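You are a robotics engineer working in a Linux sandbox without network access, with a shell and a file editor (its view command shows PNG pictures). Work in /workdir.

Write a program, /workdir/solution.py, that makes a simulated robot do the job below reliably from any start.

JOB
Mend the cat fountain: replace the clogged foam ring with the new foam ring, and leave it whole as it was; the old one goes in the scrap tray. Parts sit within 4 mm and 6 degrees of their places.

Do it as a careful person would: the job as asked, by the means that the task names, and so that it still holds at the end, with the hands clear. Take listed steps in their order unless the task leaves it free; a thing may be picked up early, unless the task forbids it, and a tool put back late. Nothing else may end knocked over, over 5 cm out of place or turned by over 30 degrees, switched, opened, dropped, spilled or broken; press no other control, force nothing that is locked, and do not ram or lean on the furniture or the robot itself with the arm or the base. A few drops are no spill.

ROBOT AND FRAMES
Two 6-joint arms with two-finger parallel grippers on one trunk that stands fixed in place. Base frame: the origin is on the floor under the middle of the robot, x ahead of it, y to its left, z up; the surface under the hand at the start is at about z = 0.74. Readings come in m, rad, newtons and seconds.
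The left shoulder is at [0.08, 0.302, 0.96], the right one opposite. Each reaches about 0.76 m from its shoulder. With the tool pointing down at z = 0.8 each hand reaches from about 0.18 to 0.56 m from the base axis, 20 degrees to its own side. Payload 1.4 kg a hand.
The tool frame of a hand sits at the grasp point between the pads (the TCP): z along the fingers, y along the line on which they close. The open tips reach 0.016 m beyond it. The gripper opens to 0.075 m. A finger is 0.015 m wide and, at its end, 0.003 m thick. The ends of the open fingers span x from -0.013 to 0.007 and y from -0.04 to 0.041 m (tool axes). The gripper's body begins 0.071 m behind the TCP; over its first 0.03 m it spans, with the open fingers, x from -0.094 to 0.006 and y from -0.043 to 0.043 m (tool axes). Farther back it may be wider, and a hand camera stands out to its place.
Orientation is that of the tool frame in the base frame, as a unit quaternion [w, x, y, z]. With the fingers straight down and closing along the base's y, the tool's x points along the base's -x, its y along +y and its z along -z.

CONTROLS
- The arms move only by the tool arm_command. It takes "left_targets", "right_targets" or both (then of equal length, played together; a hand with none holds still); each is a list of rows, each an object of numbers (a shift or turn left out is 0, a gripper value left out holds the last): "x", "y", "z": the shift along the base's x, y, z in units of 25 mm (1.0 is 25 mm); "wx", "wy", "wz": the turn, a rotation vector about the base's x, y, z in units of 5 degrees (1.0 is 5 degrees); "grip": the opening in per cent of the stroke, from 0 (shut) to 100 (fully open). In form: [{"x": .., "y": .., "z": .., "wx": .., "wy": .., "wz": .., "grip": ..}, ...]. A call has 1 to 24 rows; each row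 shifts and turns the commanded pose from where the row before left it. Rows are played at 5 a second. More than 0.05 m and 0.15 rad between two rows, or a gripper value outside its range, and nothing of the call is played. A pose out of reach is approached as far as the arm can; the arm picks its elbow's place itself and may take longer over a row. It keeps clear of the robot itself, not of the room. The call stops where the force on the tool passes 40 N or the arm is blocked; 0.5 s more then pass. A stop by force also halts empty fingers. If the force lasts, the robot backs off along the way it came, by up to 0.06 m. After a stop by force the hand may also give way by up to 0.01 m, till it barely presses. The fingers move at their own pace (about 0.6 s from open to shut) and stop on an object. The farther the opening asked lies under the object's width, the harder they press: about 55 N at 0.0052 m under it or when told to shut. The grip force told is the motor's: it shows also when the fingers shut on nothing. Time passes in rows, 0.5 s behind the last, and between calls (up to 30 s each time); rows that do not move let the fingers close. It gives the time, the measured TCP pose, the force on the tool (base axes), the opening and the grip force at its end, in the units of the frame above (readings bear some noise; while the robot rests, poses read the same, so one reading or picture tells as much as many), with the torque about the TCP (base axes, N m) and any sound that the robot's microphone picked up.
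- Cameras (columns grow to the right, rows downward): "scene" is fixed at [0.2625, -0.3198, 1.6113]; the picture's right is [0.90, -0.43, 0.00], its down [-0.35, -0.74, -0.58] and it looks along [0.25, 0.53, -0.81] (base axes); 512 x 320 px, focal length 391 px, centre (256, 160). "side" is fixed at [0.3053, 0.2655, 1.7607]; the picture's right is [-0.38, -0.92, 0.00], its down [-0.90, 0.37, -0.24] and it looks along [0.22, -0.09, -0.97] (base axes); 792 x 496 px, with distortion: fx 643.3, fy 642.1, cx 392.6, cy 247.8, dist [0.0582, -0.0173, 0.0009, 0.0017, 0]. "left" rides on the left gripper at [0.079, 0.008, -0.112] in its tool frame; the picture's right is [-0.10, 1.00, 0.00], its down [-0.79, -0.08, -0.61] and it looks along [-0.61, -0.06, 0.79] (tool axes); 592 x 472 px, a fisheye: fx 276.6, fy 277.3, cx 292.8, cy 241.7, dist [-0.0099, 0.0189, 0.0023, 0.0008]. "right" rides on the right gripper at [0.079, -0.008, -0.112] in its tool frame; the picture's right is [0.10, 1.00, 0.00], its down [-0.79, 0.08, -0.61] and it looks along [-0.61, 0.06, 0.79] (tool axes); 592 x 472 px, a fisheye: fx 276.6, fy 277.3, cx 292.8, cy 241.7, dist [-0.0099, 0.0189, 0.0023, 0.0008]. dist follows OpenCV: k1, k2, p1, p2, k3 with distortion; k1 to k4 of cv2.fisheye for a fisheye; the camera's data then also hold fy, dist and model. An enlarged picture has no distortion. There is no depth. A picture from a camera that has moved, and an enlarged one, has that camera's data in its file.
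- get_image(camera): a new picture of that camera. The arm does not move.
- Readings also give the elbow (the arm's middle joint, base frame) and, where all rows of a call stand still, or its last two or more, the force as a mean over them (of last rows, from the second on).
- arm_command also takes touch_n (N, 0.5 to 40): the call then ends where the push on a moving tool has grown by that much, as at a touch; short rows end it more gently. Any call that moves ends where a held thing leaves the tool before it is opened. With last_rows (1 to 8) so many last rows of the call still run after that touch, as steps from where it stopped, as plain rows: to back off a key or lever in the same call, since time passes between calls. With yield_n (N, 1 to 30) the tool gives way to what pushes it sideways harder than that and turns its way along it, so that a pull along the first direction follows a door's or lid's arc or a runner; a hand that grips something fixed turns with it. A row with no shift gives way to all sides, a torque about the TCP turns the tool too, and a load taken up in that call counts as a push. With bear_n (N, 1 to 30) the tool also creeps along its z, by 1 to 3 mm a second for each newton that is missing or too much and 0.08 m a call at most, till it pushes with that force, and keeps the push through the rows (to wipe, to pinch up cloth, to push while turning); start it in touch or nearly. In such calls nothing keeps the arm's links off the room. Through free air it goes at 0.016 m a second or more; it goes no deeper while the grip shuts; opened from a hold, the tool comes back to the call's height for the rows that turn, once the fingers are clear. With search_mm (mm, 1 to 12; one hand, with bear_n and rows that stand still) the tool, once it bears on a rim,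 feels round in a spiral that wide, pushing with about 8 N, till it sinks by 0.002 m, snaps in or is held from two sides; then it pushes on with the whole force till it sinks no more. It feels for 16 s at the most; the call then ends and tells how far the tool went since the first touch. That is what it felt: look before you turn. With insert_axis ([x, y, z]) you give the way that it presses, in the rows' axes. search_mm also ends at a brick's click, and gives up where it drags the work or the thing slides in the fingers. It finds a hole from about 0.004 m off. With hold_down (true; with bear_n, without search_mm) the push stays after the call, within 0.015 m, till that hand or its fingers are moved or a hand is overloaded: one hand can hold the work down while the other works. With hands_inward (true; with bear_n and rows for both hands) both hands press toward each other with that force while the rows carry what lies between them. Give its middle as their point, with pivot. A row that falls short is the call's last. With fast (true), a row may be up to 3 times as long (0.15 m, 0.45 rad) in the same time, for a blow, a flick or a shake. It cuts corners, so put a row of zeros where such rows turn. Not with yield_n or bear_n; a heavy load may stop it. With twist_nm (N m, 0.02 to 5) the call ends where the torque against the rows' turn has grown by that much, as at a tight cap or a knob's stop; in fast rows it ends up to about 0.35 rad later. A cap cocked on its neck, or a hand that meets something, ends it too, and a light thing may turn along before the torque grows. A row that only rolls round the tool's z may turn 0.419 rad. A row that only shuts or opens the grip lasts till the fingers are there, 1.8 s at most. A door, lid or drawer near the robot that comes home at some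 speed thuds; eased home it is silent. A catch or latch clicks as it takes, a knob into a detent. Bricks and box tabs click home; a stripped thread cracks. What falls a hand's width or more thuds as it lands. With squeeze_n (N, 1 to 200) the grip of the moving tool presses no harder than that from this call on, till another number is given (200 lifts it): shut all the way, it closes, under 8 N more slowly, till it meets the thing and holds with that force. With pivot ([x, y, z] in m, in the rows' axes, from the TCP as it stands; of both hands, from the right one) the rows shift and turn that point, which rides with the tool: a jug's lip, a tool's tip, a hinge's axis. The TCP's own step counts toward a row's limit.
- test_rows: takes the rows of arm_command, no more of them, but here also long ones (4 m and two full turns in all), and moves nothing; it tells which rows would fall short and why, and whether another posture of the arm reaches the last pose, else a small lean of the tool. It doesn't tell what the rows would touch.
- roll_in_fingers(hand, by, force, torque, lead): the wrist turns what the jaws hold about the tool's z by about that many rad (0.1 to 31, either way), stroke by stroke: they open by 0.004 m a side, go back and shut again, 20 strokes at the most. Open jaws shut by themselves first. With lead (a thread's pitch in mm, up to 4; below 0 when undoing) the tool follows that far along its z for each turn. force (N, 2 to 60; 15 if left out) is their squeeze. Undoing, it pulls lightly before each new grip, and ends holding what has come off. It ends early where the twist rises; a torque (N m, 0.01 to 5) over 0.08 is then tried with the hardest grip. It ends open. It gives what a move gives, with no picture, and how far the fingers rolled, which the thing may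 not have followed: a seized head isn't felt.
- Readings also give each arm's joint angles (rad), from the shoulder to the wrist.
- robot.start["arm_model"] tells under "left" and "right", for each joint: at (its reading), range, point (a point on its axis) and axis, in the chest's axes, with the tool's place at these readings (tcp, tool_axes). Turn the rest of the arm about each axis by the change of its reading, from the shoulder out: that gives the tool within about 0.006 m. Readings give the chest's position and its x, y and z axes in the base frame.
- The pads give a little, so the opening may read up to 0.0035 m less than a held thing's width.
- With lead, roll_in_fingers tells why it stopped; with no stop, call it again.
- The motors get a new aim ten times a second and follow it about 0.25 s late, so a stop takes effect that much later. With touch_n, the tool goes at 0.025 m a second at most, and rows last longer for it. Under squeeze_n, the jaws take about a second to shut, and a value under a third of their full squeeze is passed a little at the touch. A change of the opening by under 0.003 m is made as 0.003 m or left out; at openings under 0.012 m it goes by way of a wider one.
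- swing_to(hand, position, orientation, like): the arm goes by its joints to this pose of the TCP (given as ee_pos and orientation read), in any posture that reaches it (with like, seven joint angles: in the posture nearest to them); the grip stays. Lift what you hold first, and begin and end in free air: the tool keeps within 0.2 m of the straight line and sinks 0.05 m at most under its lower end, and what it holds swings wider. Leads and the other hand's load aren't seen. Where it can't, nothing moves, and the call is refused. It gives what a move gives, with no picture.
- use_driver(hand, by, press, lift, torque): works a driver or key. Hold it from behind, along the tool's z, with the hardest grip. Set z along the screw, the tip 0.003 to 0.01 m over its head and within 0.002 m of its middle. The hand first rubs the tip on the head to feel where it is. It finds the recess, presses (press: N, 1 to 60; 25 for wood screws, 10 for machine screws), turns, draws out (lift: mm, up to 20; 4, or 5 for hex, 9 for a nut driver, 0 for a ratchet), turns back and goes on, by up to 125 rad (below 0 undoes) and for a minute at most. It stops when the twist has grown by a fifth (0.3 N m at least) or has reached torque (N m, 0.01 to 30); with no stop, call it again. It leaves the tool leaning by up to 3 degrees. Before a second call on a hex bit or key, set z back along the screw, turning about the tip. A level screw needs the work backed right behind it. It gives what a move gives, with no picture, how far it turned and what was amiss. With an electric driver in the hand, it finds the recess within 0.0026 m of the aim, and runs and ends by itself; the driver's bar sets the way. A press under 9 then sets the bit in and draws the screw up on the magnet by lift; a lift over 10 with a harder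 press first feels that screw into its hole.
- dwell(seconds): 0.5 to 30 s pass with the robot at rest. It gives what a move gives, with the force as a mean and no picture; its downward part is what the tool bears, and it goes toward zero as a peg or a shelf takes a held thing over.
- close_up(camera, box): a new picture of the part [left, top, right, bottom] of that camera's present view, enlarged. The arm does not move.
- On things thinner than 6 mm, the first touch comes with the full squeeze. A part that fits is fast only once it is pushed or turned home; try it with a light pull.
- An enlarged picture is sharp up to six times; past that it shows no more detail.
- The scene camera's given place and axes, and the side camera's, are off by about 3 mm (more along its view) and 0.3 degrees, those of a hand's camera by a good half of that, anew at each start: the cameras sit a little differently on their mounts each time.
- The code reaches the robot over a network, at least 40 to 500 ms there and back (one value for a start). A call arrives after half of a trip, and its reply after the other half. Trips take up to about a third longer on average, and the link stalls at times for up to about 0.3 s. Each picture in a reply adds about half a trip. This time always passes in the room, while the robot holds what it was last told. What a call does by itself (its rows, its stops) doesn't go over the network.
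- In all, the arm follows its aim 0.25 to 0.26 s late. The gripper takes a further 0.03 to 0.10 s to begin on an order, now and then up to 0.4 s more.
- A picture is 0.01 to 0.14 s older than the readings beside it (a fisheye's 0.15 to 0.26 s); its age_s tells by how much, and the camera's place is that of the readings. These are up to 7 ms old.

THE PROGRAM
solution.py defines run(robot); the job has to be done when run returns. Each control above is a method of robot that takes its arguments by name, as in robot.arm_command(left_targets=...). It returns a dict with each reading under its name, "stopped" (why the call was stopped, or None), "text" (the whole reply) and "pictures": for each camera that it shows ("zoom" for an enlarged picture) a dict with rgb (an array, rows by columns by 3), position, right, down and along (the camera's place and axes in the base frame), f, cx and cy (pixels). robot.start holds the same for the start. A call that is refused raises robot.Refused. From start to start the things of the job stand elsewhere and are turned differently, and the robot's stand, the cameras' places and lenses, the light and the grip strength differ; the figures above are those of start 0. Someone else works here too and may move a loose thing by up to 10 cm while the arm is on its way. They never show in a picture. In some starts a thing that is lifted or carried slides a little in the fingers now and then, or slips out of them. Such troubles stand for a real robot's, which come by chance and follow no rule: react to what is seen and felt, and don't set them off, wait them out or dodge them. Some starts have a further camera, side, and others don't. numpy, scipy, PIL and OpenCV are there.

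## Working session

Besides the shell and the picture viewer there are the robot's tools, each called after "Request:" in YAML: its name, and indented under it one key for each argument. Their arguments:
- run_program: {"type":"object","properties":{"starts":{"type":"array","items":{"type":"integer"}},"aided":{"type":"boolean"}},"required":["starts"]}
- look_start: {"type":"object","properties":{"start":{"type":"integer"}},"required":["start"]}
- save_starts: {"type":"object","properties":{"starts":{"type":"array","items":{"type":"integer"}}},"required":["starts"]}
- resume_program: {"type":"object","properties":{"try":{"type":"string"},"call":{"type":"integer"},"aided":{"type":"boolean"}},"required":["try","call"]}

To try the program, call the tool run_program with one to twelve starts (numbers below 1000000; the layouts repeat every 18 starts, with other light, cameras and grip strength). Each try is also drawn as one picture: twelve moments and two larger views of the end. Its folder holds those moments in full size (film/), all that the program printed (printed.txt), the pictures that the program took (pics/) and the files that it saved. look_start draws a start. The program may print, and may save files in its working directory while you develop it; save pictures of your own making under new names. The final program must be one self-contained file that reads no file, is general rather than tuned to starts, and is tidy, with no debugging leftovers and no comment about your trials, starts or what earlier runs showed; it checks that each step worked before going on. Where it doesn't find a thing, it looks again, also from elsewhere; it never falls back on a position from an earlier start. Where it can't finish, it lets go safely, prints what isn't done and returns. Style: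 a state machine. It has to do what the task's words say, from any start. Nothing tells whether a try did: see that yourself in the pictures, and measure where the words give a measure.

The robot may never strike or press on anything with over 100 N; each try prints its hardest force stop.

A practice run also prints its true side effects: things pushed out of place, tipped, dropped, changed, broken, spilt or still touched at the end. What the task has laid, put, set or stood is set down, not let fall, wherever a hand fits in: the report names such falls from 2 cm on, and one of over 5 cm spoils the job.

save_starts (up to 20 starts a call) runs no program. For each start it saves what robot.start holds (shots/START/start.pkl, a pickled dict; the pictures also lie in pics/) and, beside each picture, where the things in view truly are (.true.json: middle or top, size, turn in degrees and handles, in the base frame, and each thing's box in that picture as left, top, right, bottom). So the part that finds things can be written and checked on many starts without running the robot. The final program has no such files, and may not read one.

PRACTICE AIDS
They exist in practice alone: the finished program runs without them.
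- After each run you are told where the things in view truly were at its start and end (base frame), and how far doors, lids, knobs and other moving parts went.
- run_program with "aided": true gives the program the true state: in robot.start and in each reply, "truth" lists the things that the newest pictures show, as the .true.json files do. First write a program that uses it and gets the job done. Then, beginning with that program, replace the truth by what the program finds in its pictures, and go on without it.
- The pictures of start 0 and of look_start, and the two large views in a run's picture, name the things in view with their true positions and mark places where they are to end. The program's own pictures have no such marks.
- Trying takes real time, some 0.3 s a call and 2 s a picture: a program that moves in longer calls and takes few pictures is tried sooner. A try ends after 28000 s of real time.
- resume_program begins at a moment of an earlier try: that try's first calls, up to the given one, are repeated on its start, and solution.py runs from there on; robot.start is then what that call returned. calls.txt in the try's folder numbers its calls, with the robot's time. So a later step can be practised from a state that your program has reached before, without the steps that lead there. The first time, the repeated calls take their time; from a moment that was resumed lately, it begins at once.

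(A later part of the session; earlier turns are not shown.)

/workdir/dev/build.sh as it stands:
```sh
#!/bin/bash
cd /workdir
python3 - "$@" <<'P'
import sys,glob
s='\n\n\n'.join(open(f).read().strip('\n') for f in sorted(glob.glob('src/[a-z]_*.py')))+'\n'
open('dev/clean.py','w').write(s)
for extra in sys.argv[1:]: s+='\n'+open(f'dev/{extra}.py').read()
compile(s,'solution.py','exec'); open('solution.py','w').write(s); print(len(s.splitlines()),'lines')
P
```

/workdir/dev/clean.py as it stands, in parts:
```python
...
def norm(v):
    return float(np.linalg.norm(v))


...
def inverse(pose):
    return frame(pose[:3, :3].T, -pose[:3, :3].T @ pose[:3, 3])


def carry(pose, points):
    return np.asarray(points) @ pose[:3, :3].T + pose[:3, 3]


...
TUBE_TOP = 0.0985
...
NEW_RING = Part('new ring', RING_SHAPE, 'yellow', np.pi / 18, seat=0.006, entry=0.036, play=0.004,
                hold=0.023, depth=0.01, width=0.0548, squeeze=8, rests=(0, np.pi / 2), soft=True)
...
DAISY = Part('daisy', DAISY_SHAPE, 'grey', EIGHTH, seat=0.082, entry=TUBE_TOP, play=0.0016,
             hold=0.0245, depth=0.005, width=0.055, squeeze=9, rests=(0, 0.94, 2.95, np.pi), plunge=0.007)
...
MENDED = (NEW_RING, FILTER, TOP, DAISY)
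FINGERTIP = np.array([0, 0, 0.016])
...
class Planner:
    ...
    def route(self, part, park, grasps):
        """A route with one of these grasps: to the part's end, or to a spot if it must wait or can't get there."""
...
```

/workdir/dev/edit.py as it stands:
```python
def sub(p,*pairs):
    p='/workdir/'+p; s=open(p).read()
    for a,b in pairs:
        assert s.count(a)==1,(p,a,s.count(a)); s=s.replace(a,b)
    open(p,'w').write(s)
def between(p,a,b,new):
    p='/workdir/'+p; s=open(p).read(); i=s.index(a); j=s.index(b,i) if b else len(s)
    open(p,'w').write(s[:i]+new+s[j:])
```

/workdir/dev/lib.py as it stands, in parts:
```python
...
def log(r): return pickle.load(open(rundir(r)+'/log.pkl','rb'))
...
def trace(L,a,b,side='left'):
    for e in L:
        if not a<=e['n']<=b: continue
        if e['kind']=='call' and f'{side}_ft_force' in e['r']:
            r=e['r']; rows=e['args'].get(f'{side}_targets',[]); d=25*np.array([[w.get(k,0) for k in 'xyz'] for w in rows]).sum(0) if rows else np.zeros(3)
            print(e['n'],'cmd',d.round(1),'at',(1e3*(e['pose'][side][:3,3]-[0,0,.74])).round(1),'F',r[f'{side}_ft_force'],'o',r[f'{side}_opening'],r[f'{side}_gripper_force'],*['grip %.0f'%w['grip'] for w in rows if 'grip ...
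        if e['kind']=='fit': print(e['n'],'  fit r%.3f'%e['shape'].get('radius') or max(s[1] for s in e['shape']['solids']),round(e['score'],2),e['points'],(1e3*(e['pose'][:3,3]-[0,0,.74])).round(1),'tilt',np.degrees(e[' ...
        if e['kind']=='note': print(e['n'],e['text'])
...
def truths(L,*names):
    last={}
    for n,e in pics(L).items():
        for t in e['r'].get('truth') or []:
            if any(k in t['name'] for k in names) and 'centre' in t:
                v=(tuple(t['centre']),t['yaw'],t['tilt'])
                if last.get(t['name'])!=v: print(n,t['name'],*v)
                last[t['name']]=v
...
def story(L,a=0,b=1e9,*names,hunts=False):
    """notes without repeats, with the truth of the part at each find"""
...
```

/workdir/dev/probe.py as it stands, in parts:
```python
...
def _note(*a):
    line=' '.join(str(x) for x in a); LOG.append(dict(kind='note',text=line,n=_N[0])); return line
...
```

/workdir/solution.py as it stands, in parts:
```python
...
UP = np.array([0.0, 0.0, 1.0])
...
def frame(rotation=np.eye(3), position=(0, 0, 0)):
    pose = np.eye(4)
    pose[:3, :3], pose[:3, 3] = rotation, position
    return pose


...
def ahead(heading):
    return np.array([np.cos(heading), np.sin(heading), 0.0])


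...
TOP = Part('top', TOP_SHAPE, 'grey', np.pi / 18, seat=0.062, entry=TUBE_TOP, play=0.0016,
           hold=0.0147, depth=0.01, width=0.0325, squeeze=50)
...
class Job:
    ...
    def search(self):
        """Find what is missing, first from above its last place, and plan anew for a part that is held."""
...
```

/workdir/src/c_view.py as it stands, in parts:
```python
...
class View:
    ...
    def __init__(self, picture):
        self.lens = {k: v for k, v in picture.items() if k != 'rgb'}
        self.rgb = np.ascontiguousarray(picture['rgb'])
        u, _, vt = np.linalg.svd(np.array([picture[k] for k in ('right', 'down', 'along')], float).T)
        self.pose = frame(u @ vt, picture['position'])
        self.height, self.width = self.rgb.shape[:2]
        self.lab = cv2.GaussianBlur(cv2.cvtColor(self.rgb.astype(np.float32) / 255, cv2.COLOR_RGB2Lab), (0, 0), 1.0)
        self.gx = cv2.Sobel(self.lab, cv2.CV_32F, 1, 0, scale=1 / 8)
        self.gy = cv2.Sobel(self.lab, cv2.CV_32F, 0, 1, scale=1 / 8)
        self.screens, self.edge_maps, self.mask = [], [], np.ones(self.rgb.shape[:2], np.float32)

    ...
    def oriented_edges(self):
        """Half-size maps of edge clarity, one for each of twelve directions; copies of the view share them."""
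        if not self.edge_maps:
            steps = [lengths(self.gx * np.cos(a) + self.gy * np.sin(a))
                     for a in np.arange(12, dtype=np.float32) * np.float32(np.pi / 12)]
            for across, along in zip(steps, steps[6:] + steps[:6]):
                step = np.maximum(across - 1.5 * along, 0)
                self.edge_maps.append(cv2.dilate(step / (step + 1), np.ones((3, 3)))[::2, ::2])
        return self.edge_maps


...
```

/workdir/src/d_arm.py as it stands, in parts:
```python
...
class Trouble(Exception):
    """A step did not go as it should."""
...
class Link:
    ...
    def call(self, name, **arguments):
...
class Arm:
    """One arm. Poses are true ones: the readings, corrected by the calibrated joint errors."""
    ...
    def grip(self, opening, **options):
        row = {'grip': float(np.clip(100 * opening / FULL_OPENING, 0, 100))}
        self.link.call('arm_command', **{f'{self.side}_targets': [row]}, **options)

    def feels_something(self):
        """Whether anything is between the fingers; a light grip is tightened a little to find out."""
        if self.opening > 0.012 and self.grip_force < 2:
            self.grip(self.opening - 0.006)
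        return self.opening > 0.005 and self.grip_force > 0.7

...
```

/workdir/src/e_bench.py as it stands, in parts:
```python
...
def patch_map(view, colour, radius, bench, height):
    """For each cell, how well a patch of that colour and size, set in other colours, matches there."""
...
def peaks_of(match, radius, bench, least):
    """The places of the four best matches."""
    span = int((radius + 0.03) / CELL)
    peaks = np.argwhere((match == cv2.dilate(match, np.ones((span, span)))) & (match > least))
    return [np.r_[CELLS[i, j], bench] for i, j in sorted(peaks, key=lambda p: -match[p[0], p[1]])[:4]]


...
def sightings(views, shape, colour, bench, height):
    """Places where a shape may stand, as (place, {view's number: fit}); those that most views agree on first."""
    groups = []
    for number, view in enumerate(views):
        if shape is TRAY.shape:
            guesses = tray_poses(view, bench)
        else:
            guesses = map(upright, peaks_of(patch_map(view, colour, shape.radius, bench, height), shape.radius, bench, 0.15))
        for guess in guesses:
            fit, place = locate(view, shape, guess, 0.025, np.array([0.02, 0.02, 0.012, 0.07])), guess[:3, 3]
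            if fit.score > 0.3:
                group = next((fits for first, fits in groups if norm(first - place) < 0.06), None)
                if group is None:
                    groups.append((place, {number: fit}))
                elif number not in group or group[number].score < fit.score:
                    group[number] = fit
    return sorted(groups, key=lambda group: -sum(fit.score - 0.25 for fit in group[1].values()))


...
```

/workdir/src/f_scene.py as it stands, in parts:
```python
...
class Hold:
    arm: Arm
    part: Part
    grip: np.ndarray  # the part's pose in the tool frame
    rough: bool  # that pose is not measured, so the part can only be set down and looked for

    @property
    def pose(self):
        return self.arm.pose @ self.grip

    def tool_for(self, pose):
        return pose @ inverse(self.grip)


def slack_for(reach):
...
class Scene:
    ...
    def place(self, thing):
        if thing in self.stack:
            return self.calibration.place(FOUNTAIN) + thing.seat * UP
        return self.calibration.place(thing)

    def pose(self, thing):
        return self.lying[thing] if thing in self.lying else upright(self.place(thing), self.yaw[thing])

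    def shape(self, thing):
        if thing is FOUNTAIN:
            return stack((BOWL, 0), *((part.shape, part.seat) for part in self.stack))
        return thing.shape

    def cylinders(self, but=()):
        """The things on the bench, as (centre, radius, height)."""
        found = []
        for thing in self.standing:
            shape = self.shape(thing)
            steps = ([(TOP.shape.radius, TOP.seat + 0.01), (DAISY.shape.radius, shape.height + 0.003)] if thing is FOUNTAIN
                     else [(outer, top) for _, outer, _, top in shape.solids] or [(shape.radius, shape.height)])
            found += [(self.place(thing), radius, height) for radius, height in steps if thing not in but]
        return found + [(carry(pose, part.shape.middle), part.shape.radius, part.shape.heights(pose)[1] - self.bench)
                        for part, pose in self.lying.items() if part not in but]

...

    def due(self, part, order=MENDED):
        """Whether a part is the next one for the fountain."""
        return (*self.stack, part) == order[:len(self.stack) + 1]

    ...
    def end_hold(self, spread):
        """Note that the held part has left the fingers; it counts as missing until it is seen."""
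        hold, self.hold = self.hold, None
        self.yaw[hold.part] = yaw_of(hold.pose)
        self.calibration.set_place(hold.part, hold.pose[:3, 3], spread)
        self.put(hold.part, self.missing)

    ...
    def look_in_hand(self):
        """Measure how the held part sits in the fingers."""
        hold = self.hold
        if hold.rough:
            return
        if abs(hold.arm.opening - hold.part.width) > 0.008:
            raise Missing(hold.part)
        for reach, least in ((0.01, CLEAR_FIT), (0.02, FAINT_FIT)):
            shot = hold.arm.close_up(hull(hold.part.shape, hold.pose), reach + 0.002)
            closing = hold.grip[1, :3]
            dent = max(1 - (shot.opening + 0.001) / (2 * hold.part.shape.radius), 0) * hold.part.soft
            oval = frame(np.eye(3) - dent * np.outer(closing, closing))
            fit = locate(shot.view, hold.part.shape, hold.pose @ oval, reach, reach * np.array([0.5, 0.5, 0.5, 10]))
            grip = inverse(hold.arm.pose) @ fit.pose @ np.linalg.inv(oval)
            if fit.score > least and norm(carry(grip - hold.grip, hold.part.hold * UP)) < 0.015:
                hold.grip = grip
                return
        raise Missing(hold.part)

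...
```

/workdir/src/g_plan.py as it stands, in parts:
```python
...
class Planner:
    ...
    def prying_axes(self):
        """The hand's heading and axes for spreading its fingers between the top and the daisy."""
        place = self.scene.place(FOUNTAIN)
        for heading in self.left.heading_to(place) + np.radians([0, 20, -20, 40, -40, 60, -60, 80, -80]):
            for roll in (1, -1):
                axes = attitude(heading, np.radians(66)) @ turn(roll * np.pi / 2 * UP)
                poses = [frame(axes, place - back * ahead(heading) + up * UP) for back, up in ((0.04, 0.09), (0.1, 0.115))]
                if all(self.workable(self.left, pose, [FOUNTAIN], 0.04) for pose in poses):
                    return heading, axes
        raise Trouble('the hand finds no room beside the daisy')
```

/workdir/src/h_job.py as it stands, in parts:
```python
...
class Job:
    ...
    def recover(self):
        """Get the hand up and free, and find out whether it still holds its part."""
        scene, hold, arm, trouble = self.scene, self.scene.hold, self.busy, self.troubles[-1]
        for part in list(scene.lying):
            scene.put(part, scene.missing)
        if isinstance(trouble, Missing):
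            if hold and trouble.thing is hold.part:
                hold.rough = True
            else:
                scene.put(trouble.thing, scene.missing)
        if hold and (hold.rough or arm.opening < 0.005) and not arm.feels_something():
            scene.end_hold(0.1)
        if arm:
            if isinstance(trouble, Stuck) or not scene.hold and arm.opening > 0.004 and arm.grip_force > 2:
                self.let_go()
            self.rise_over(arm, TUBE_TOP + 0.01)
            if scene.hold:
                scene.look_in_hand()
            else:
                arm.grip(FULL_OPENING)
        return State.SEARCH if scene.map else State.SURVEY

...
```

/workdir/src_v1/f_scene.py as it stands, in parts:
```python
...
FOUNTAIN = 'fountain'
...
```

```bash
cd /workdir; grep -n "\.lab" src/*; python3 - <<'P'
exec(open('dev/edit.py').read())
sub('src/c_view.py',
("""        self.lab = cv2.GaussianBlur(cv2.cvtColor(self.rgb.astype(np.float32) / 255, cv2.COLOR_RGB2Lab), (0, 0), 1.0)
        self.gx = cv2.Sobel(self.lab, cv2.CV_32F, 1, 0, scale=1 / 8)
        self.gy = cv2.Sobel(self.lab, cv2.CV_32F, 0, 1, scale=1 / 8)
""","""        lab = cv2.GaussianBlur(cv2.cvtColor(self.rgb.astype(np.float32) / 255, cv2.COLOR_RGB2Lab), (0, 0), 1.0)
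        self.gx = cv2.Sobel(lab, cv2.CV_32F, 1, 0, scale=1 / 8)
        self.gy = cv2.Sobel(lab, cv2.CV_32F, 0, 1, scale=1 / 8)
"""),
("np.ones((3, 3)))[::2, ::2])","np.ones((3, 3)))[::2, ::2].copy())"))
P
dev/build.sh probe; python3 dev/t28.py 46:158
python3 -c "
exec(open('dev/lib.py').read())
L=log('46:161'); truths(L,'bowl','clogged'); trace(L,176,200)
L=log('46:162'); truths(L,'new foam'); trace(L,238,256)
" | cut -c1-150
```

```text
src/c_view.py:12:        self.lab = cv2.GaussianBlur(cv2.cvtColor(self.rgb.astype(np.float32) / 255, cv2.COLOR_RGB2Lab), (0, 0), 1.0)
src/c_view.py:13:        self.gx = cv2.Sobel(self.lab, cv2.CV_32F, 1, 0, scale=1 / 8)
src/c_view.py:14:        self.gy = cv2.Sobel(self.lab, cv2.CV_32F, 0, 1, scale=1 / 8)
2130 lines
loaded (139, 140)
init (142, 142)
State.LOOSEN (325, 353) 22.5
[('fountain', array([0.5369, 0.1615, 0.7388])), ('scrap tray', array([ 0.5684, -0.1663,  0.7388])), ('new ring', array([ 0.4753, -0.0179,  0.7388]))]
1 cat fountain bowl (0.551, 0.154, 0.789) -42.0 0
55 cat fountain bowl (0.552, 0.154, 0.789) -42.0 0
116 cat fountain bowl (0.552, 0.153, 0.789) -42.0 0
157 cat fountain bowl (0.551, 0.153, 0.789) -42.0 0
157 clogged foam ring (0.551, 0.153, 0.76) -42.0 0
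215 cat fountain bowl (0.544, 0.156, 0.789) -42.0 0
215 clogged foam ring (0.545, 0.157, 0.76) -37.0 0
258 cat fountain bowl (0.543, 0.157, 0.789) -42.0 0
258 clogged foam ring (0.544, 0.158, 0.872) -35.0 0
260 clogged foam ring (0.498, -0.098, 0.826) -60.0 2
282 clogged foam ring (0.497, -0.096, 0.758) -60.0 0
176 cmd [0 0 0] at [471.9 304.6  64.8] F [0.9, -0.9, -1.3] o 0.0747 0.1 grip 100 
177 cmd [  90.9 -149.8   69.3] at [562.2 146.3 149.2] F [1.3, 1.3, 1.4] o 0.0747 0.1 
178   fit r0.085 0.71 528.75 [565.3 144.    1. ] tilt [ 0.1 -0. ] moved [-1.   0.1  0.9]
179 cmd [ -5.1   0.3 -87.5] at [557.6 145.2  62.5] F [1.4, -0.3, 1.7] o 0.0747 0.0 
180   fit r0.085 0.68 492.20000000000005 [566.  144.    0.7] tilt [ 0. -0.] moved [-0.1  0.1  0.6]
181 cmd [ 0.5  1.1 -9.9] at [557.5 145.8  52.2] F [0.5, -0.2, 1.4] o 0.0747 0.0 
182 cmd [ 0.7  0.6 -4. ] at [558.3 146.8  47.1] F [-1.6, -0.1, 1.4] o 0.0747 0.1 
183 cmd [-0.2 -0.4 -3. ] at [557.8 145.5  44.4] F [-2.8, 0.8, 2.2] o 0.0747 0.0 
184 cmd [ 0.3  0.8 -2.9] at [558.5 147.   41.6] F [0.8, -0.4, 1.6] o 0.0747 0.1 
185 cmd [-0.4 -0.6 -2.9] at [556.6 147.8  35.5] F [-5.2, 0.6, 1.7] o 0.0747 0.1 
186 cmd [ 1.6 -1.4  0.6] at [558.4 147.2  35.9] F [1.9, -1.0, 0.6] o 0.0747 0.1 
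187 cmd [0 0 0] at [558.9 146.6  35.9] F [-2.1, -0.1, 0.5] o 0.0575 10.8 grip 0 
188 cmd [ 0.1 -0.   7.1] at [558.3 146.4  36.2] F [-2.0, 0.2, -0.8] o 0.0575 11.1 
189 cmd [0.7 0.3 6.9] at [558.4 145.9  38.8] F [5.2, -0.9, -2.7] o 0.0575 10.9 
190 cmd [ 0.6  0.8 10. ] at [558.2 147.6  48.3] F [-0.2, -0.1, -3.3] o 0.0575 10.9 
191 cmd [ 0.8 -0.9  9.9] at [556.1 148.9  58.1] F [-3.7, 0.7, 0.8] o 0.0359 0.0 stopped in row 1 (left hand): the held thing left the tool; the comman
191   #191 stopped in row 1 (left hand): the held thing left the tool; the commanded pose is now the measured one
191 #191 take clogged ring TROUBLE  1 (left hand): the held thing left the tool; the commanded 
191 take clogged ring #175-191 t226 cpu1.1 left l35 [ 0.5023 -0.105 ]
191 STATE recover clogged ring
192 cmd [ 0.  -0.   7.1] at [552.4 148.3  57.7] F [4.7, -0.7, -1.2] o 0.0209 0.1 
192 #192 recover clogged ring TROUBLE the fingers have lost their hold
192 recover clogged ring #191-192 t227 cpu0.0 
192 STATE recover clogged ring
193 cmd [-0.  -0.1  7. ] at [552.2 149.2  58.5] F [2.3, -0.1, -0.7] o 0.0118 22.3 
193 #193 recover clogged ring TROUBLE the fingers have lost their hold
193 recover clogged ring #192-193 t228 cpu0.0 
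193 STATE recover clogged ring
194 cmd [ 0. -0.  7.] at [548.5 149.8  58.8] F [1.2, -0.5, -1.0] o 0.0117 21.9 
195 cmd [ 3.8 -0.6  6.7] at [546.  150.9  59.1] F [3.8, -2.0, -2.7] o 0.0117 21.7 
196 cmd [ 6.5 -1.5  6.4] at [546.  151.2  59.1] F [2.7, -1.3, -2.5] o 0.0117 21.7 
197 cmd [ 6.4 -1.9  6.4] at [546.3 151.4  59.8] F [4.5, -2.0, -4.5] o 0.0117 21.6 
198 cmd [ 6.1 -2.1  6.4] at [545.7 149.6  59.5] F [-1.6, 0.6, -3.0] o 0.0117 21.9 
199 cmd [ 6.7 -0.3  6.4] at [547.5 151.5  61.4] F [1.5, -1.1, -9.4] o 0.0117 22.0 
200 cmd [ 4.9 -2.2 19.7] at [553.3 148.6  76.4] F [-1.1, 0.1, -8.8] o 0.0117 21.7 
1 new foam ring (0.422, 0.055, 0.754) 4.0 0
255 new foam ring (0.422, 0.056, 0.869) 5.0 1
257 new foam ring (0.554, 0.289, 0.889) 39.0 2
260 new foam ring (0.553, 0.293, 0.795) 39.0 1
283 new foam ring (0.554, 0.294, 0.76) 41.0 0
349 new foam ring (0.553, 0.294, 0.76) 41.0 0
519 new foam ring (0.554, 0.294, 0.76) 41.0 0
238 cmd [ 0.2 -0.6 -9.9] at [412.9  57.7  48.5] F [0.4, 0.1, 0.1] o 0.0749 0.0 
239 cmd [ 0.4 -0.  -4.1] at [413.5  57.4  44.1] F [-0.7, -2.7, 1.1] o 0.0749 0.1 
240 cmd [-0.2  0.2 -3. ] at [412.5  57.1  41. ] F [-0.5, -0.5, 1.8] o 0.0749 0.0 
241 cmd [ 0.7  0.5 -3. ] at [413.   57.4  37.8] F [-0.2, -0.8, 1.3] o 0.0749 0.0 
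242 cmd [ 0.2  0.2 -3. ] at [413.7  57.9  35.3] F [0.6, -0.9, 1.0] o 0.0749 0.0 
243 cmd [-0.4 -0.3 -3. ] at [411.5  58.9  30.6] F [-1.1, 0.7, 1.2] o 0.0749 0.0 
244 cmd [ 1.7 -1.2  1.9] at [412.6  58.6  31.5] F [0.1, -0.8, 0.7] o 0.0749 0.1 
245 cmd [0 0 0] at [412.7  58.3  31.3] F [-1.9, 1.1, 1.5] o 0.0549 0.7 grip 73 
246 cmd [-0.1  0.   6.9] at [412.6  58.5  31.9] F [-0.7, 0.5, -1.9] o 0.0549 1.0 stopped in row 1 (left hand): the held thing left the tool; the comma
246   #246 stopped in row 1 (left hand): the held thing left the tool; the commanded pose is now the measured one
246 #246 take new ring TROUBLE  1 (left hand): the held thing left the tool; the commanded 
246 take new ring #231-246 t363 cpu0.8 left l20 [0.5492 0.2932]
246 STATE recover new ring
247 cmd [-0.   0.   6.9] at [409.4  58.9  32.2] F [1.1, -0.2, -2.5] o 0.0549 1.1 
248 cmd [ 3.1 -0.3  7. ] at [412.4  58.9  39.6] F [-0.1, -0.1, -1.4] o 0.0549 0.0 
249 cmd [-0.  -0.3 19.8] at [412.   59.5  59.3] F [-2.1, 1.4, -1.6] o 0.0549 0.8 
250 cmd [ 0.4 -1.  19.8] at [412.4  58.9  79.1] F [0.2, -0.1, -1.9] o 0.0549 0.7 
251 cmd [ 0.1 -0.3 19.8] at [413.7  57.1  98.8] F [3.1, -1.7, -2.3] o 0.0549 0.3 
252 cmd [-1.2  1.5 19.8] at [414.1  59.4 119.3] F [-0.8, 0.7, -2.7] o 0.0549 0.6 
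253 cmd [-1.6 -0.9 19.9] at [412.5  58.2 138.2] F [0.7, 0.4, -2.0] o 0.0549 0.2 
254 cmd [ 0.   0.3 11.8] at [413.   59.5 148.3] F [-1.8, 1.6, -1.0] o 0.0549 0.9 
255   fit r0.029 0.73 588.6666666666667 [419.3  54.3 117.9] tilt [-0.1  0.9] moved [ 0.5 -1.1 -0.1]
255 recover new ring #246-255 t374 cpu0.3 
255 STATE search new ring
255 search new ring #255-255 t374 cpu0.0 
255 STATE fit new ring
256 cmd [130.1 235.7   1.4] at [543.5 290.7 163.9] F [-1.0, 0.5, 1.5] o 0.0549 0.2 
```

```bash
cd /workdir; python3 -c "
exec(open('dev/lib.py').read())
L=log('46:161'); trace(L,200,216); story(L,191,262)
" | cut -c1-170
```

```text
200 cmd [ 4.9 -2.2 19.7] at [553.3 148.6  76.4] F [-1.1, 0.1, -8.8] o 0.0117 21.7 
201 cmd [-31.8   8.8 -44.1] at [533.5 154.6  61.2] F [-1.6, 0.4, -6.4] o 0.0117 21.3 
201 #201 recover clogged ring TROUBLE something holds the hand down
201 recover clogged ring #193-201 t236 cpu0.1 
201 STATE recover clogged ring
202 cmd [-0.  0. -8.] at [535.2 154.5  60. ] F [0.3, 0.3, -2.2] o 0.0116 21.6 
203 cmd [-0. -0. -8.] at [537.6 154.   59.3] F [0.1, 1.5, -1.0] o 0.0117 21.8 
204 cmd [ 0.  0. -8.] at [541.2 152.8  58.9] F [-1.2, 0.1, 1.7] o 0.0117 21.7 
205 cmd [ 0.  0. -8.] at [544.6 152.   58.1] F [-3.1, 1.3, 3.8] o 0.0118 22.6 
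206 cmd [11.2 -2.6 29. ] at [545.3 151.8  58.8] F [-4.8, 1.2, -5.3] o 0.0117 21.5 
207 cmd [0 0 0] at [562.  146.6  72.5] F [0.3, -0.5, -2.3] o 0.0747 0.1 grip 100 
208 cmd [0 0 0] at [562.1 146.6  72.7] F [1.8, 0.7, -0.9] o 0.0747 0.2 grip 100 
209 cmd [-0. -0.  7.] at [566.6 145.8  83.8] F [1.8, 0.0, -1.6] o 0.0747 0.0 
210 cmd [-4.6  0.6 20.5] at [563.6 147.1 105.1] F [-0.5, -0.2, -1.8] o 0.0747 0.1 
211 cmd [-1.4 -0.5 20.1] at [561.7 146.8 124.8] F [0.7, 1.1, -2.1] o 0.0747 0.1 
212 cmd [ 0.5 -0.2 20. ] at [561.9 146.5 145.2] F [-1.1, 0.5, -2.3] o 0.0747 0.1 
213 cmd [0.2 0.1 5.5] at [562.9 147.6 149.2] F [3.5, -2.5, -1.8] o 0.0747 0.1 
214 cmd [0 0 0] at [562.8 147.  149.2] F [0.2, 0.0, -1.5] o 0.0747 0.0 grip 100 
214 recover clogged ring #201-214 t250 cpu0.1 
214 STATE search new ring
  #191 stopped in row 1 (left hand): the held thing left the tool; the commanded pose is now the measured one 
#191 take clogged ring TROUBLE  1 (left hand): the held thing left the tool; the commanded  
take clogged ring #175-191 t226 cpu1.1 left l35 [ 0.5023 -0.105 ] 
#192 recover clogged ring TROUBLE the fingers have lost their hold 
#193 recover clogged ring TROUBLE the fingers have lost their hold 
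#201 recover clogged ring TROUBLE something holds the hand down 
  FOUND #230 clogged ring [0.56  0.147 0.76 ] tilt 0 stack conf [0.63, 0.63, 0.63, 0.63, 0.63] [([0.545, 0.157, 0.76], 0)]
take clogged ring #230-258 t302 cpu1.4 left l35 [ 0.5022 -0.1049] 
```

```bash
cd /workdir; python3 - <<'P'
exec(open('dev/edit.py').read())
sub('src/f_scene.py',
('''    def tool_for(self, pose):
        return pose @ inverse(self.grip)
''','''    @property
    def snug(self):
        """Whether the fingers stand as far apart as the part is wide."""
        return abs(self.arm.opening - self.part.width) < 0.008

    def tool_for(self, pose):
        return pose @ inverse(self.grip)
'''),
("        if abs(hold.arm.opening - hold.part.width) > 0.008:\n","        if not hold.snug:\n"),
('''    def due(self, part, order=MENDED):''','''    def pinches_tube(self, arm):
        """Whether it is the riser tube that the fingers have closed on."""
        tips = carry(arm.pose, FINGERTIP) - self.place(FOUNTAIN)
        return arm.opening < 0.016 and norm(tips[:2]) < 0.04 and tips[2] < TUBE_TOP + 0.01

    def due(self, part, order=MENDED):'''))
sub('src/h_job.py',
('''        if hold and (hold.rough or arm.opening < 0.005) and not arm.feels_something():
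            scene.end_hold(0.1)
''','''        if hold and (hold.rough or not hold.snug):
            hold.rough = True
            if not arm.feels_something() or scene.pinches_tube(arm):
                scene.end_hold(0.1)
'''))
sub('src/d_arm.py',
('''        """Whether anything is between the fingers; a light grip is tightened a little to find out."""
''','''        """Whether anything is between the fingers once they rest; a light grip is tightened a little to find out."""
        self.link.call('dwell', seconds=1.5)
'''))
P
cat > dev/dropt.py <<'P'
# ---- fault injection: parts slip while the fingers are astride the tube
_done=set(); _play=Arm.play
def _inject(self,rows):
    _play(self,rows)
    sc=_J[0].scene; hold=sc.hold
    if not hold or hold.part is DAISY or hold.part is NEW_RING or hold.rough: return
    off=hold.pose[:3,3]-sc.place(FOUNTAIN); h=off[2]-hold.part.seat
    if h>.06: _done.add((hold.part,'high'))
    phase='down' if _J[0].route.base is FOUNTAIN else 'up'
    if norm(off[:2])<.02 and (hold.part,phase) not in _done and (h>.016 if phase=='up' else h<.016):
        _done.add((hold.part,phase)); print(_note('DROP #%d'%_N[0],hold.part.name,phase,round(h,3)))
        self.grip(self.opening+.012); self.link.call('arm_command',left_targets=[{'grip':0,'z':.05}]); raise Trouble('inject')
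Arm.play=_inject
P
dev/build.sh probe dropt
```

```text
2157 lines
```

Request:
run_program:
  starts: [155,156,160]
  aided: true

```text
start 155: the program ran to its end; ended at 884 s after 676 calls; force stops 0; side effects: none; picture: runs/047_start155/film.png
truly, at the start (base frame, m): cat fountain bowl middle [0.536, 0.091, 0.789], turned -91.0 degrees; new foam ring middle [0.374, -0.009, 0.754], turned -155.0 degrees; fountain top middle [0.536, 0.091, 0.812], turned -91.0 degrees; daisy spout middle [0.536, 0.091, 0.839], turned -91.0 degrees; scrap top [0.575, -0.11, 0.744], turned -90.0 degrees; label middle [0.529, -0.3, 0.815], turned -90.0 degrees; scrap tray middle [0.575, -0.11, 0.752], turned -90.0 degrees; label feeder middle [0.566, -0.3, 0.777], turned -90.0 degrees
truly, at the end (base frame, m): cat fountain bowl middle [0.532, 0.091, 0.789], turned -91.0 degrees; carbon filter middle [0.531, 0.09, 0.787], turned -91.0 degrees; fountain top middle [0.532, 0.09, 0.812], turned -92.0 degrees; daisy spout middle [0.532, 0.091, 0.839], turned -93.0 degrees; clogged foam ring middle [0.559, -0.098, 0.758], turned -118.0 degrees; scrap top [0.573, -0.108, 0.744], turned -89.0 degrees; mailer left front ear middle [0.393, -0.537, 0.741], turned to -0.0 degrees (shut 90.0, open 0.0); label middle [0.529, -0.3, 0.815], turned -90.0 degrees; mailer left inner wall middle [0.49, -0.446, 0.741], turned to 0.0 degrees (shut 90.0, open 0.0); mailer left wall top middle [0.49, -0.485, 0.741], turned to -0.0 degrees (shut 90.0, open 0.0); mailer left outer wall middle [0.49, -0.525, 0.741], turned to 0.0 degrees (shut 90.0, open 0.0); label feeder middle [0.566, -0.3, 0.777], turned -90.0 degrees; mailer front wall middle [0.392, -0.66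, 0.741], turned to 0.0 degrees (shut 90.0, open 0.0)
truly, parts that move: mailer left front ear turns from 90 (shut) to 0 (open) degrees: -0 at the start, -0 to -0 on the way, -0 at the end; mailer left inner wall turns from 90 (shut) to 0 (open) degrees: 0 at the start, 0 to 0 on the way, 0 at the end; mailer left wall top turns from 90 (shut) to 0 (open) degrees: -0 at the start, -0 to -0 on the way, -0 at the end; mailer left outer wall turns from 90 (shut) to 0 (open) degrees: 0 at the start, 0 to 0 on the way, 0 at the end; mailer front wall turns from 90 (shut) to 0 (open) degrees: 0 at the start, 0 to 0 on the way, 0 at the end; mailer right front ear turns from 90 (shut) to 0 (open) degrees: -0 at the start, -0 to -0 on the way, -0 at the end; mailer left back ear turns from 90 (shut) to 0 (open) degrees: 0 at the start, 0 to 0 on the way, 0 at the end
DROP #105 top up 0.024
DROP #192 filter up 0.023
DROP #283 clogged ring up 0.024
#421 take filter TROUBLE the filter is not found
DROP #478 filter down 0.016
DROP #536 top down 0.014
The fountain is mended and the clogged ring is in the scrap tray.

start 156: the program ran to its end; ended at 788 s after 644 calls; force stops 0; side effects: none; picture: runs/047_start156/film.png
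truly, at the start (base frame, m): cat fountain bowl middle [0.469, 0.206, 0.789], turned -107.0 degrees; new foam ring middle [0.399, -0.014, 0.754], turned -69.0 degrees; fountain top middle [0.469, 0.206, 0.812], turned -107.0 degrees; daisy spout middle [0.469, 0.206, 0.839], turned -107.0 degrees; scrap top [0.696, -0.025, 0.744], turned -45.0 degrees; rain roof middle [0.074, 0.513, 0.758], turned 45.0 degrees
truly, at the end (base frame, m): cat fountain bowl middle [0.469, 0.206, 0.789], turned -107.0 degrees; fountain top middle [0.469, 0.205, 0.812], turned -107.0 degrees; daisy spout middle [0.469, 0.206, 0.839], turned -108.0 degrees; clogged foam ring middle [0.682, -0.033, 0.758], turned -142.0 degrees; scrap top [0.697, -0.025, 0.744], turned -45.0 degrees; rain roof middle [0.074, 0.513, 0.758], turned 45.0 degrees; seed tube middle [0.127, 0.643, 0.79], turned 45.0 degrees
truly, parts that move: mailer left inner wall turns from 90 (shut) to 0 (open) degrees: 0 at the start, 0 to 0 on the way, 0 at the end; mailer left wall top turns from 90 (shut) to 0 (open) degrees: -0 at the start, -0 to -0 on the way, -0 at the end; mailer left outer wall turns from 90 (shut) to 0 (open) degrees: 0 at the start, 0 to 0 on the way, 0 at the end; mailer left back ear turns from 90 (shut) to 0 (open) degrees: 0 at the start, 0 to 0 on the way, 0 at the end
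DROP #98 top up 0.022
DROP #177 filter up 0.023
DROP #258 clogged ring up 0.017
DROP #417 filter down 0.013
DROP #483 top down 0.014
The fountain is mended and the clogged ring is in the scrap tray.

start 160: the program ran to its end; ended at 753 s after 627 calls; force stops 1, the hardest at 40 N; side effects: none; picture: runs/047_start160/film.png
truly, at the start (base frame, m): cat fountain bowl middle [0.506, 0.28, 0.789], turned -47.0 degrees; new foam ring middle [0.308, 0.217, 0.754], turned -64.0 degrees; fountain top middle [0.506, 0.28, 0.812], turned -47.0 degrees; daisy spout middle [0.506, 0.28, 0.839], turned -47.0 degrees; scrap top [0.475, -0.01, 0.744], turned -90.0 degrees; scrap tray middle [0.475, -0.01, 0.752], turned -90.0 degrees; label middle [0.429, -0.2, 0.815], turned -90.0 degrees; label feeder middle [0.466, -0.2, 0.777], turned -90.0 degrees
truly, at the end (base frame, m): cat fountain bowl middle [0.504, 0.279, 0.789], turned -47.0 degrees; fountain top middle [0.504, 0.28, 0.812], turned -46.0 degrees; daisy spout middle [0.504, 0.279, 0.839], turned -47.0 degrees; clogged foam ring middle [0.48, -0.014, 0.758], turned -81.0 degrees; scrap top [0.476, -0.011, 0.744], turned -90.0 degrees; mailer left front ear middle [0.293, -0.437, 0.741], turned to -0.0 degrees (shut 90.0, open 0.0); mailer left inner wall middle [0.39, -0.346, 0.741], turned to 0.0 degrees (shut 90.0, open 0.0); mailer left wall top middle [0.39, -0.385, 0.741], turned to -0.0 degrees (shut 90.0, open 0.0); mailer left outer wall middle [0.39, -0.425, 0.741], turned to 0.0 degrees (shut 90.0, open 0.0); label middle [0.429, -0.2, 0.815], turned -90.0 degrees; mailer front wall middle [0.292, -0.56, 0.741], turned to 0.0 degrees (shut 90.0, open 0.0);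 mailer middle [0.39, -0.56, 0.741], turned -90.0 degrees; label feeder middle [0.466, -0.2, 0.777], turned -90.0 degrees; mailer left back ear middle [0.487, -0.437, 0.741], turned to 0.0 degrees (shut 90.0, open 0.0); mailer right front ear middle [0.293, -0.683, 0.741], turned to -0.0 degrees (shut 90.0, open 0.0); mailer back wall middle [0.488, -0.56, 0.741], turned to -0.0 degrees (shut 90.0, open 0.0)
truly, parts that move: mailer left front ear turns from 90 (shut) to 0 (open) degrees: -0 at the start, -0 to -0 on the way, -0 at the end; mailer left inner wall turns from 90 (shut) to 0 (open) degrees: 0 at the start, 0 to 0 on the way, 0 at the end; mailer left wall top turns from 90 (shut) to 0 (open) degrees: -0 at the start, -0 to -0 on the way, -0 at the end; mailer left outer wall turns from 90 (shut) to 0 (open) degrees: 0 at the start, 0 to 0 on the way, 0 at the end; mailer front wall turns from 90 (shut) to 0 (open) degrees: 0 at the start, 0 to 0 on the way, 0 at the end; mailer left back ear turns from 90 (shut) to 0 (open) degrees: 0 at the start, 0 to 0 on the way, 0 at the end; mailer right front ear turns from 90 (shut) to 0 (open) degrees: -0 at the start, -0 to -0 on the way, -0 at the end; mailer back wall turns from 90 (shut) to 0 (open) degrees: -0 at the start, -0 to -0 on the way, -0 at the end
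DROP #105 top up 0.021
DROP #188 filter up 0.021
DROP #275 clogged ring up 0.02
DROP #440 filter down 0.014
DROP #514 top down 0.014
The fountain is mended and the clogged ring is in the scrap tray.
```

```bash
cd /workdir; python3 -c "
exec(open('dev/lib.py').read())
L=log('47:160'); print([e['text'][:110] for e in L if e['kind']=='note' and ('stopped' in e['text'] or 'heard' in e['text'])])
L=log('47:155'); truths(L,'bowl'); trace(L,192,204)
" | cut -c1-600
```

```text
['  #45  heard: pop', '  #365 stopped in row 1 (left hand): the held thing left the tool; the commanded pose is now the measured one', '  #617 stopped in row 2 (left hand): the force on the tool passed its limit at 40 N (the readings are from aft']
1 cat fountain bowl (0.536, 0.091, 0.789) -91.0 0
152 cat fountain bowl (0.536, 0.09, 0.789) -91.0 0
202 cat fountain bowl (0.535, 0.089, 0.789) -91.0 0
295 cat fountain bowl (0.533, 0.09, 0.789) -91.0 0
341 cat fountain bowl (0.532, 0.091, 0.789) -91.0 0
192 cmd [ 0.2 -0.5 10. ] at [525.2  88.8  84.5] F [-0.3, 0.3, -3.9] o 0.0253 35.9 
192 DROP #192 filter up 0.023
193 cmd [0 0 0] at [525.8  88.   87.2] F [2.4, -0.4, -0.9] o 0.0372 0.0 grip 50 
194 cmd [0.  0.  1.2] at [524.   88.9  89.4] F [-1.8, 0.7, -0.5] o 0.0117 29.8 grip 0 
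194 #194 take filter TROUBLE inject
194 take filter #175-194 t283 cpu0.8 left l20 [0.48 0.27]
194 STATE recover filter
195 cmd [0. 0. 0.] at [523.9  88.9  89.6] F [-0.6, 1.4, 0.3] o 0.0117 36.4 
196 cmd [0 0 0] at [524.   88.8  89.7] F [-1.3, 1.6, -1.7] o 0.0746 0.2 grip 100 
197 cmd [-0.  0.  7.] at [523.8  88.7  94.8] F [2.4, -0.4, -2.1] o 0.0746 0.1 
198 cmd [ 0.1  0.1 20. ] at [524.6  88.7 114.7] F [-1.1, 1.3, -3.3] o 0.0746 0.0 
199 cmd [-0.7  0.1 20. ] at [524.9  87.9 135. ] F [4.7, -1.8, -0.3] o 0.0746 0.0 
200 cmd [-1.   0.9 15.1] at [523.5  89.  149.2] F [-3.5, 1.4, -2.5] o 0.0746 0.0 
201 cmd [0 0 0] at [523.4  88.7 149.4] F [0.0, -0.5, -1.8] o 0.0746 0.1 grip 100 
201 recover filter #194-201 t292 cpu0.0 
201 STATE search clogged ring
204 cmd [-184.2  -15.9  108.2] at [342.3  68.3 267.8] F [4.3, -3.7, 2.0] o 0.0746 0.2 
```

```bash
cd /workdir; dev/build.sh; python3 - <<'P'
import ast,re
s=open('solution.py').read(); t=ast.parse(s)
names=set()
for n in ast.walk(t):
    if isinstance(n,(ast.FunctionDef,ast.ClassDef)): names.add(n.name)
    if isinstance(n,(ast.Import,ast.ImportFrom)): names|={a.asname or a.name for a in n.names}
    if isinstance(n,ast.Name) and isinstance(n.ctx,ast.Store): names.add(n.id)
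    if isinstance(n,ast.Attribute) and isinstance(n.ctx,ast.Store): names.add(n.attr)
print('used once:',[n for n in names if len(re.findall(r'\b%s\b'%n,s))<2])
for f in ast.walk(t):
    if isinstance(f,ast.FunctionDef):
        loads={n.id for n in ast.walk(f) if isinstance(n,ast.Name) and isinstance(n.ctx,ast.Load)}
        st={n.id for n in ast.walk(f) if isinstance(n,ast.Name) and isinstance(n.ctx,ast.Store)}|{a.arg for a in f.args.args}
        u=st-loads-{'_','self'}
        if u: print(f.name,u)
print('long',[(i+1,len(l)) for i,l in enumerate(s.splitlines()) if len(l)>122])
print([l for l in s.splitlines() if re.search(r'truth|open\(|pickle|debug|start \d|run \d|print\(',l)])
P
md5sum solution.py
```

```text
2065 lines
used once: []
long [(1033, 125), (1135, 123), (1666, 123)]
["        print('The fountain is mended and the clogged ring is in the scrap tray.')", '        print(f\'Given up, because {reason}. Not done: {", ".join(left) or "the last check"}.\')']
db2d759a98cc4eb3f77b23ac9379ab2c  solution.py
```

```bash
cd /workdir; python3 - <<'P'
exec(open('dev/edit.py').read())
sub('src/e_bench.py',("""            guesses = map(upright, peaks_of(patch_map(view, colour, shape.radius, bench, height), shape.radius, bench, 0.15))
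""","""            match = patch_map(view, colour, shape.radius, bench, height)
            guesses = map(upright, peaks_of(match, shape.radius, bench, 0.15))
"""))
sub('src/f_scene.py',("""            steps = ([(TOP.shape.radius, TOP.seat + 0.01), (DAISY.shape.radius, shape.height + 0.003)] if thing is FOUNTAIN
                     else [(outer, top) for _, outer, _, top in shape.solids] or [(shape.radius, shape.height)])
""","""            if thing is FOUNTAIN:
                steps = [(TOP.shape.radius, TOP.seat + 0.01), (DAISY.shape.radius, shape.height + 0.003)]
            else:
                steps = [(outer, top) for _, outer, _, top in shape.solids] or [(shape.radius, shape.height)]
"""))
sub('src/g_plan.py',("""                poses = [frame(axes, place - back * ahead(heading) + up * UP) for back, up in ((0.04, 0.09), (0.1, 0.115))]
""","""                poses = [frame(axes, place - back * ahead(heading) + up * UP)
                         for back, up in ((0.04, 0.09), (0.1, 0.115))]
"""))
P
dev/build.sh; python3 dev/t28.py 46:158 | tail -2; md5sum solution.py; cp solution.py dev/final_v1.py
```

```text
2069 lines
State.LOOSEN (321, 353) 21.1
[('fountain', array([0.5369, 0.1615, 0.7388])), ('scrap tray', array([ 0.5684, -0.1663,  0.7388])), ('new ring', array([ 0.4753, -0.0179,  0.7388]))]
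a5304b4698e6ef55441137ef7d58bdf0  solution.py
```

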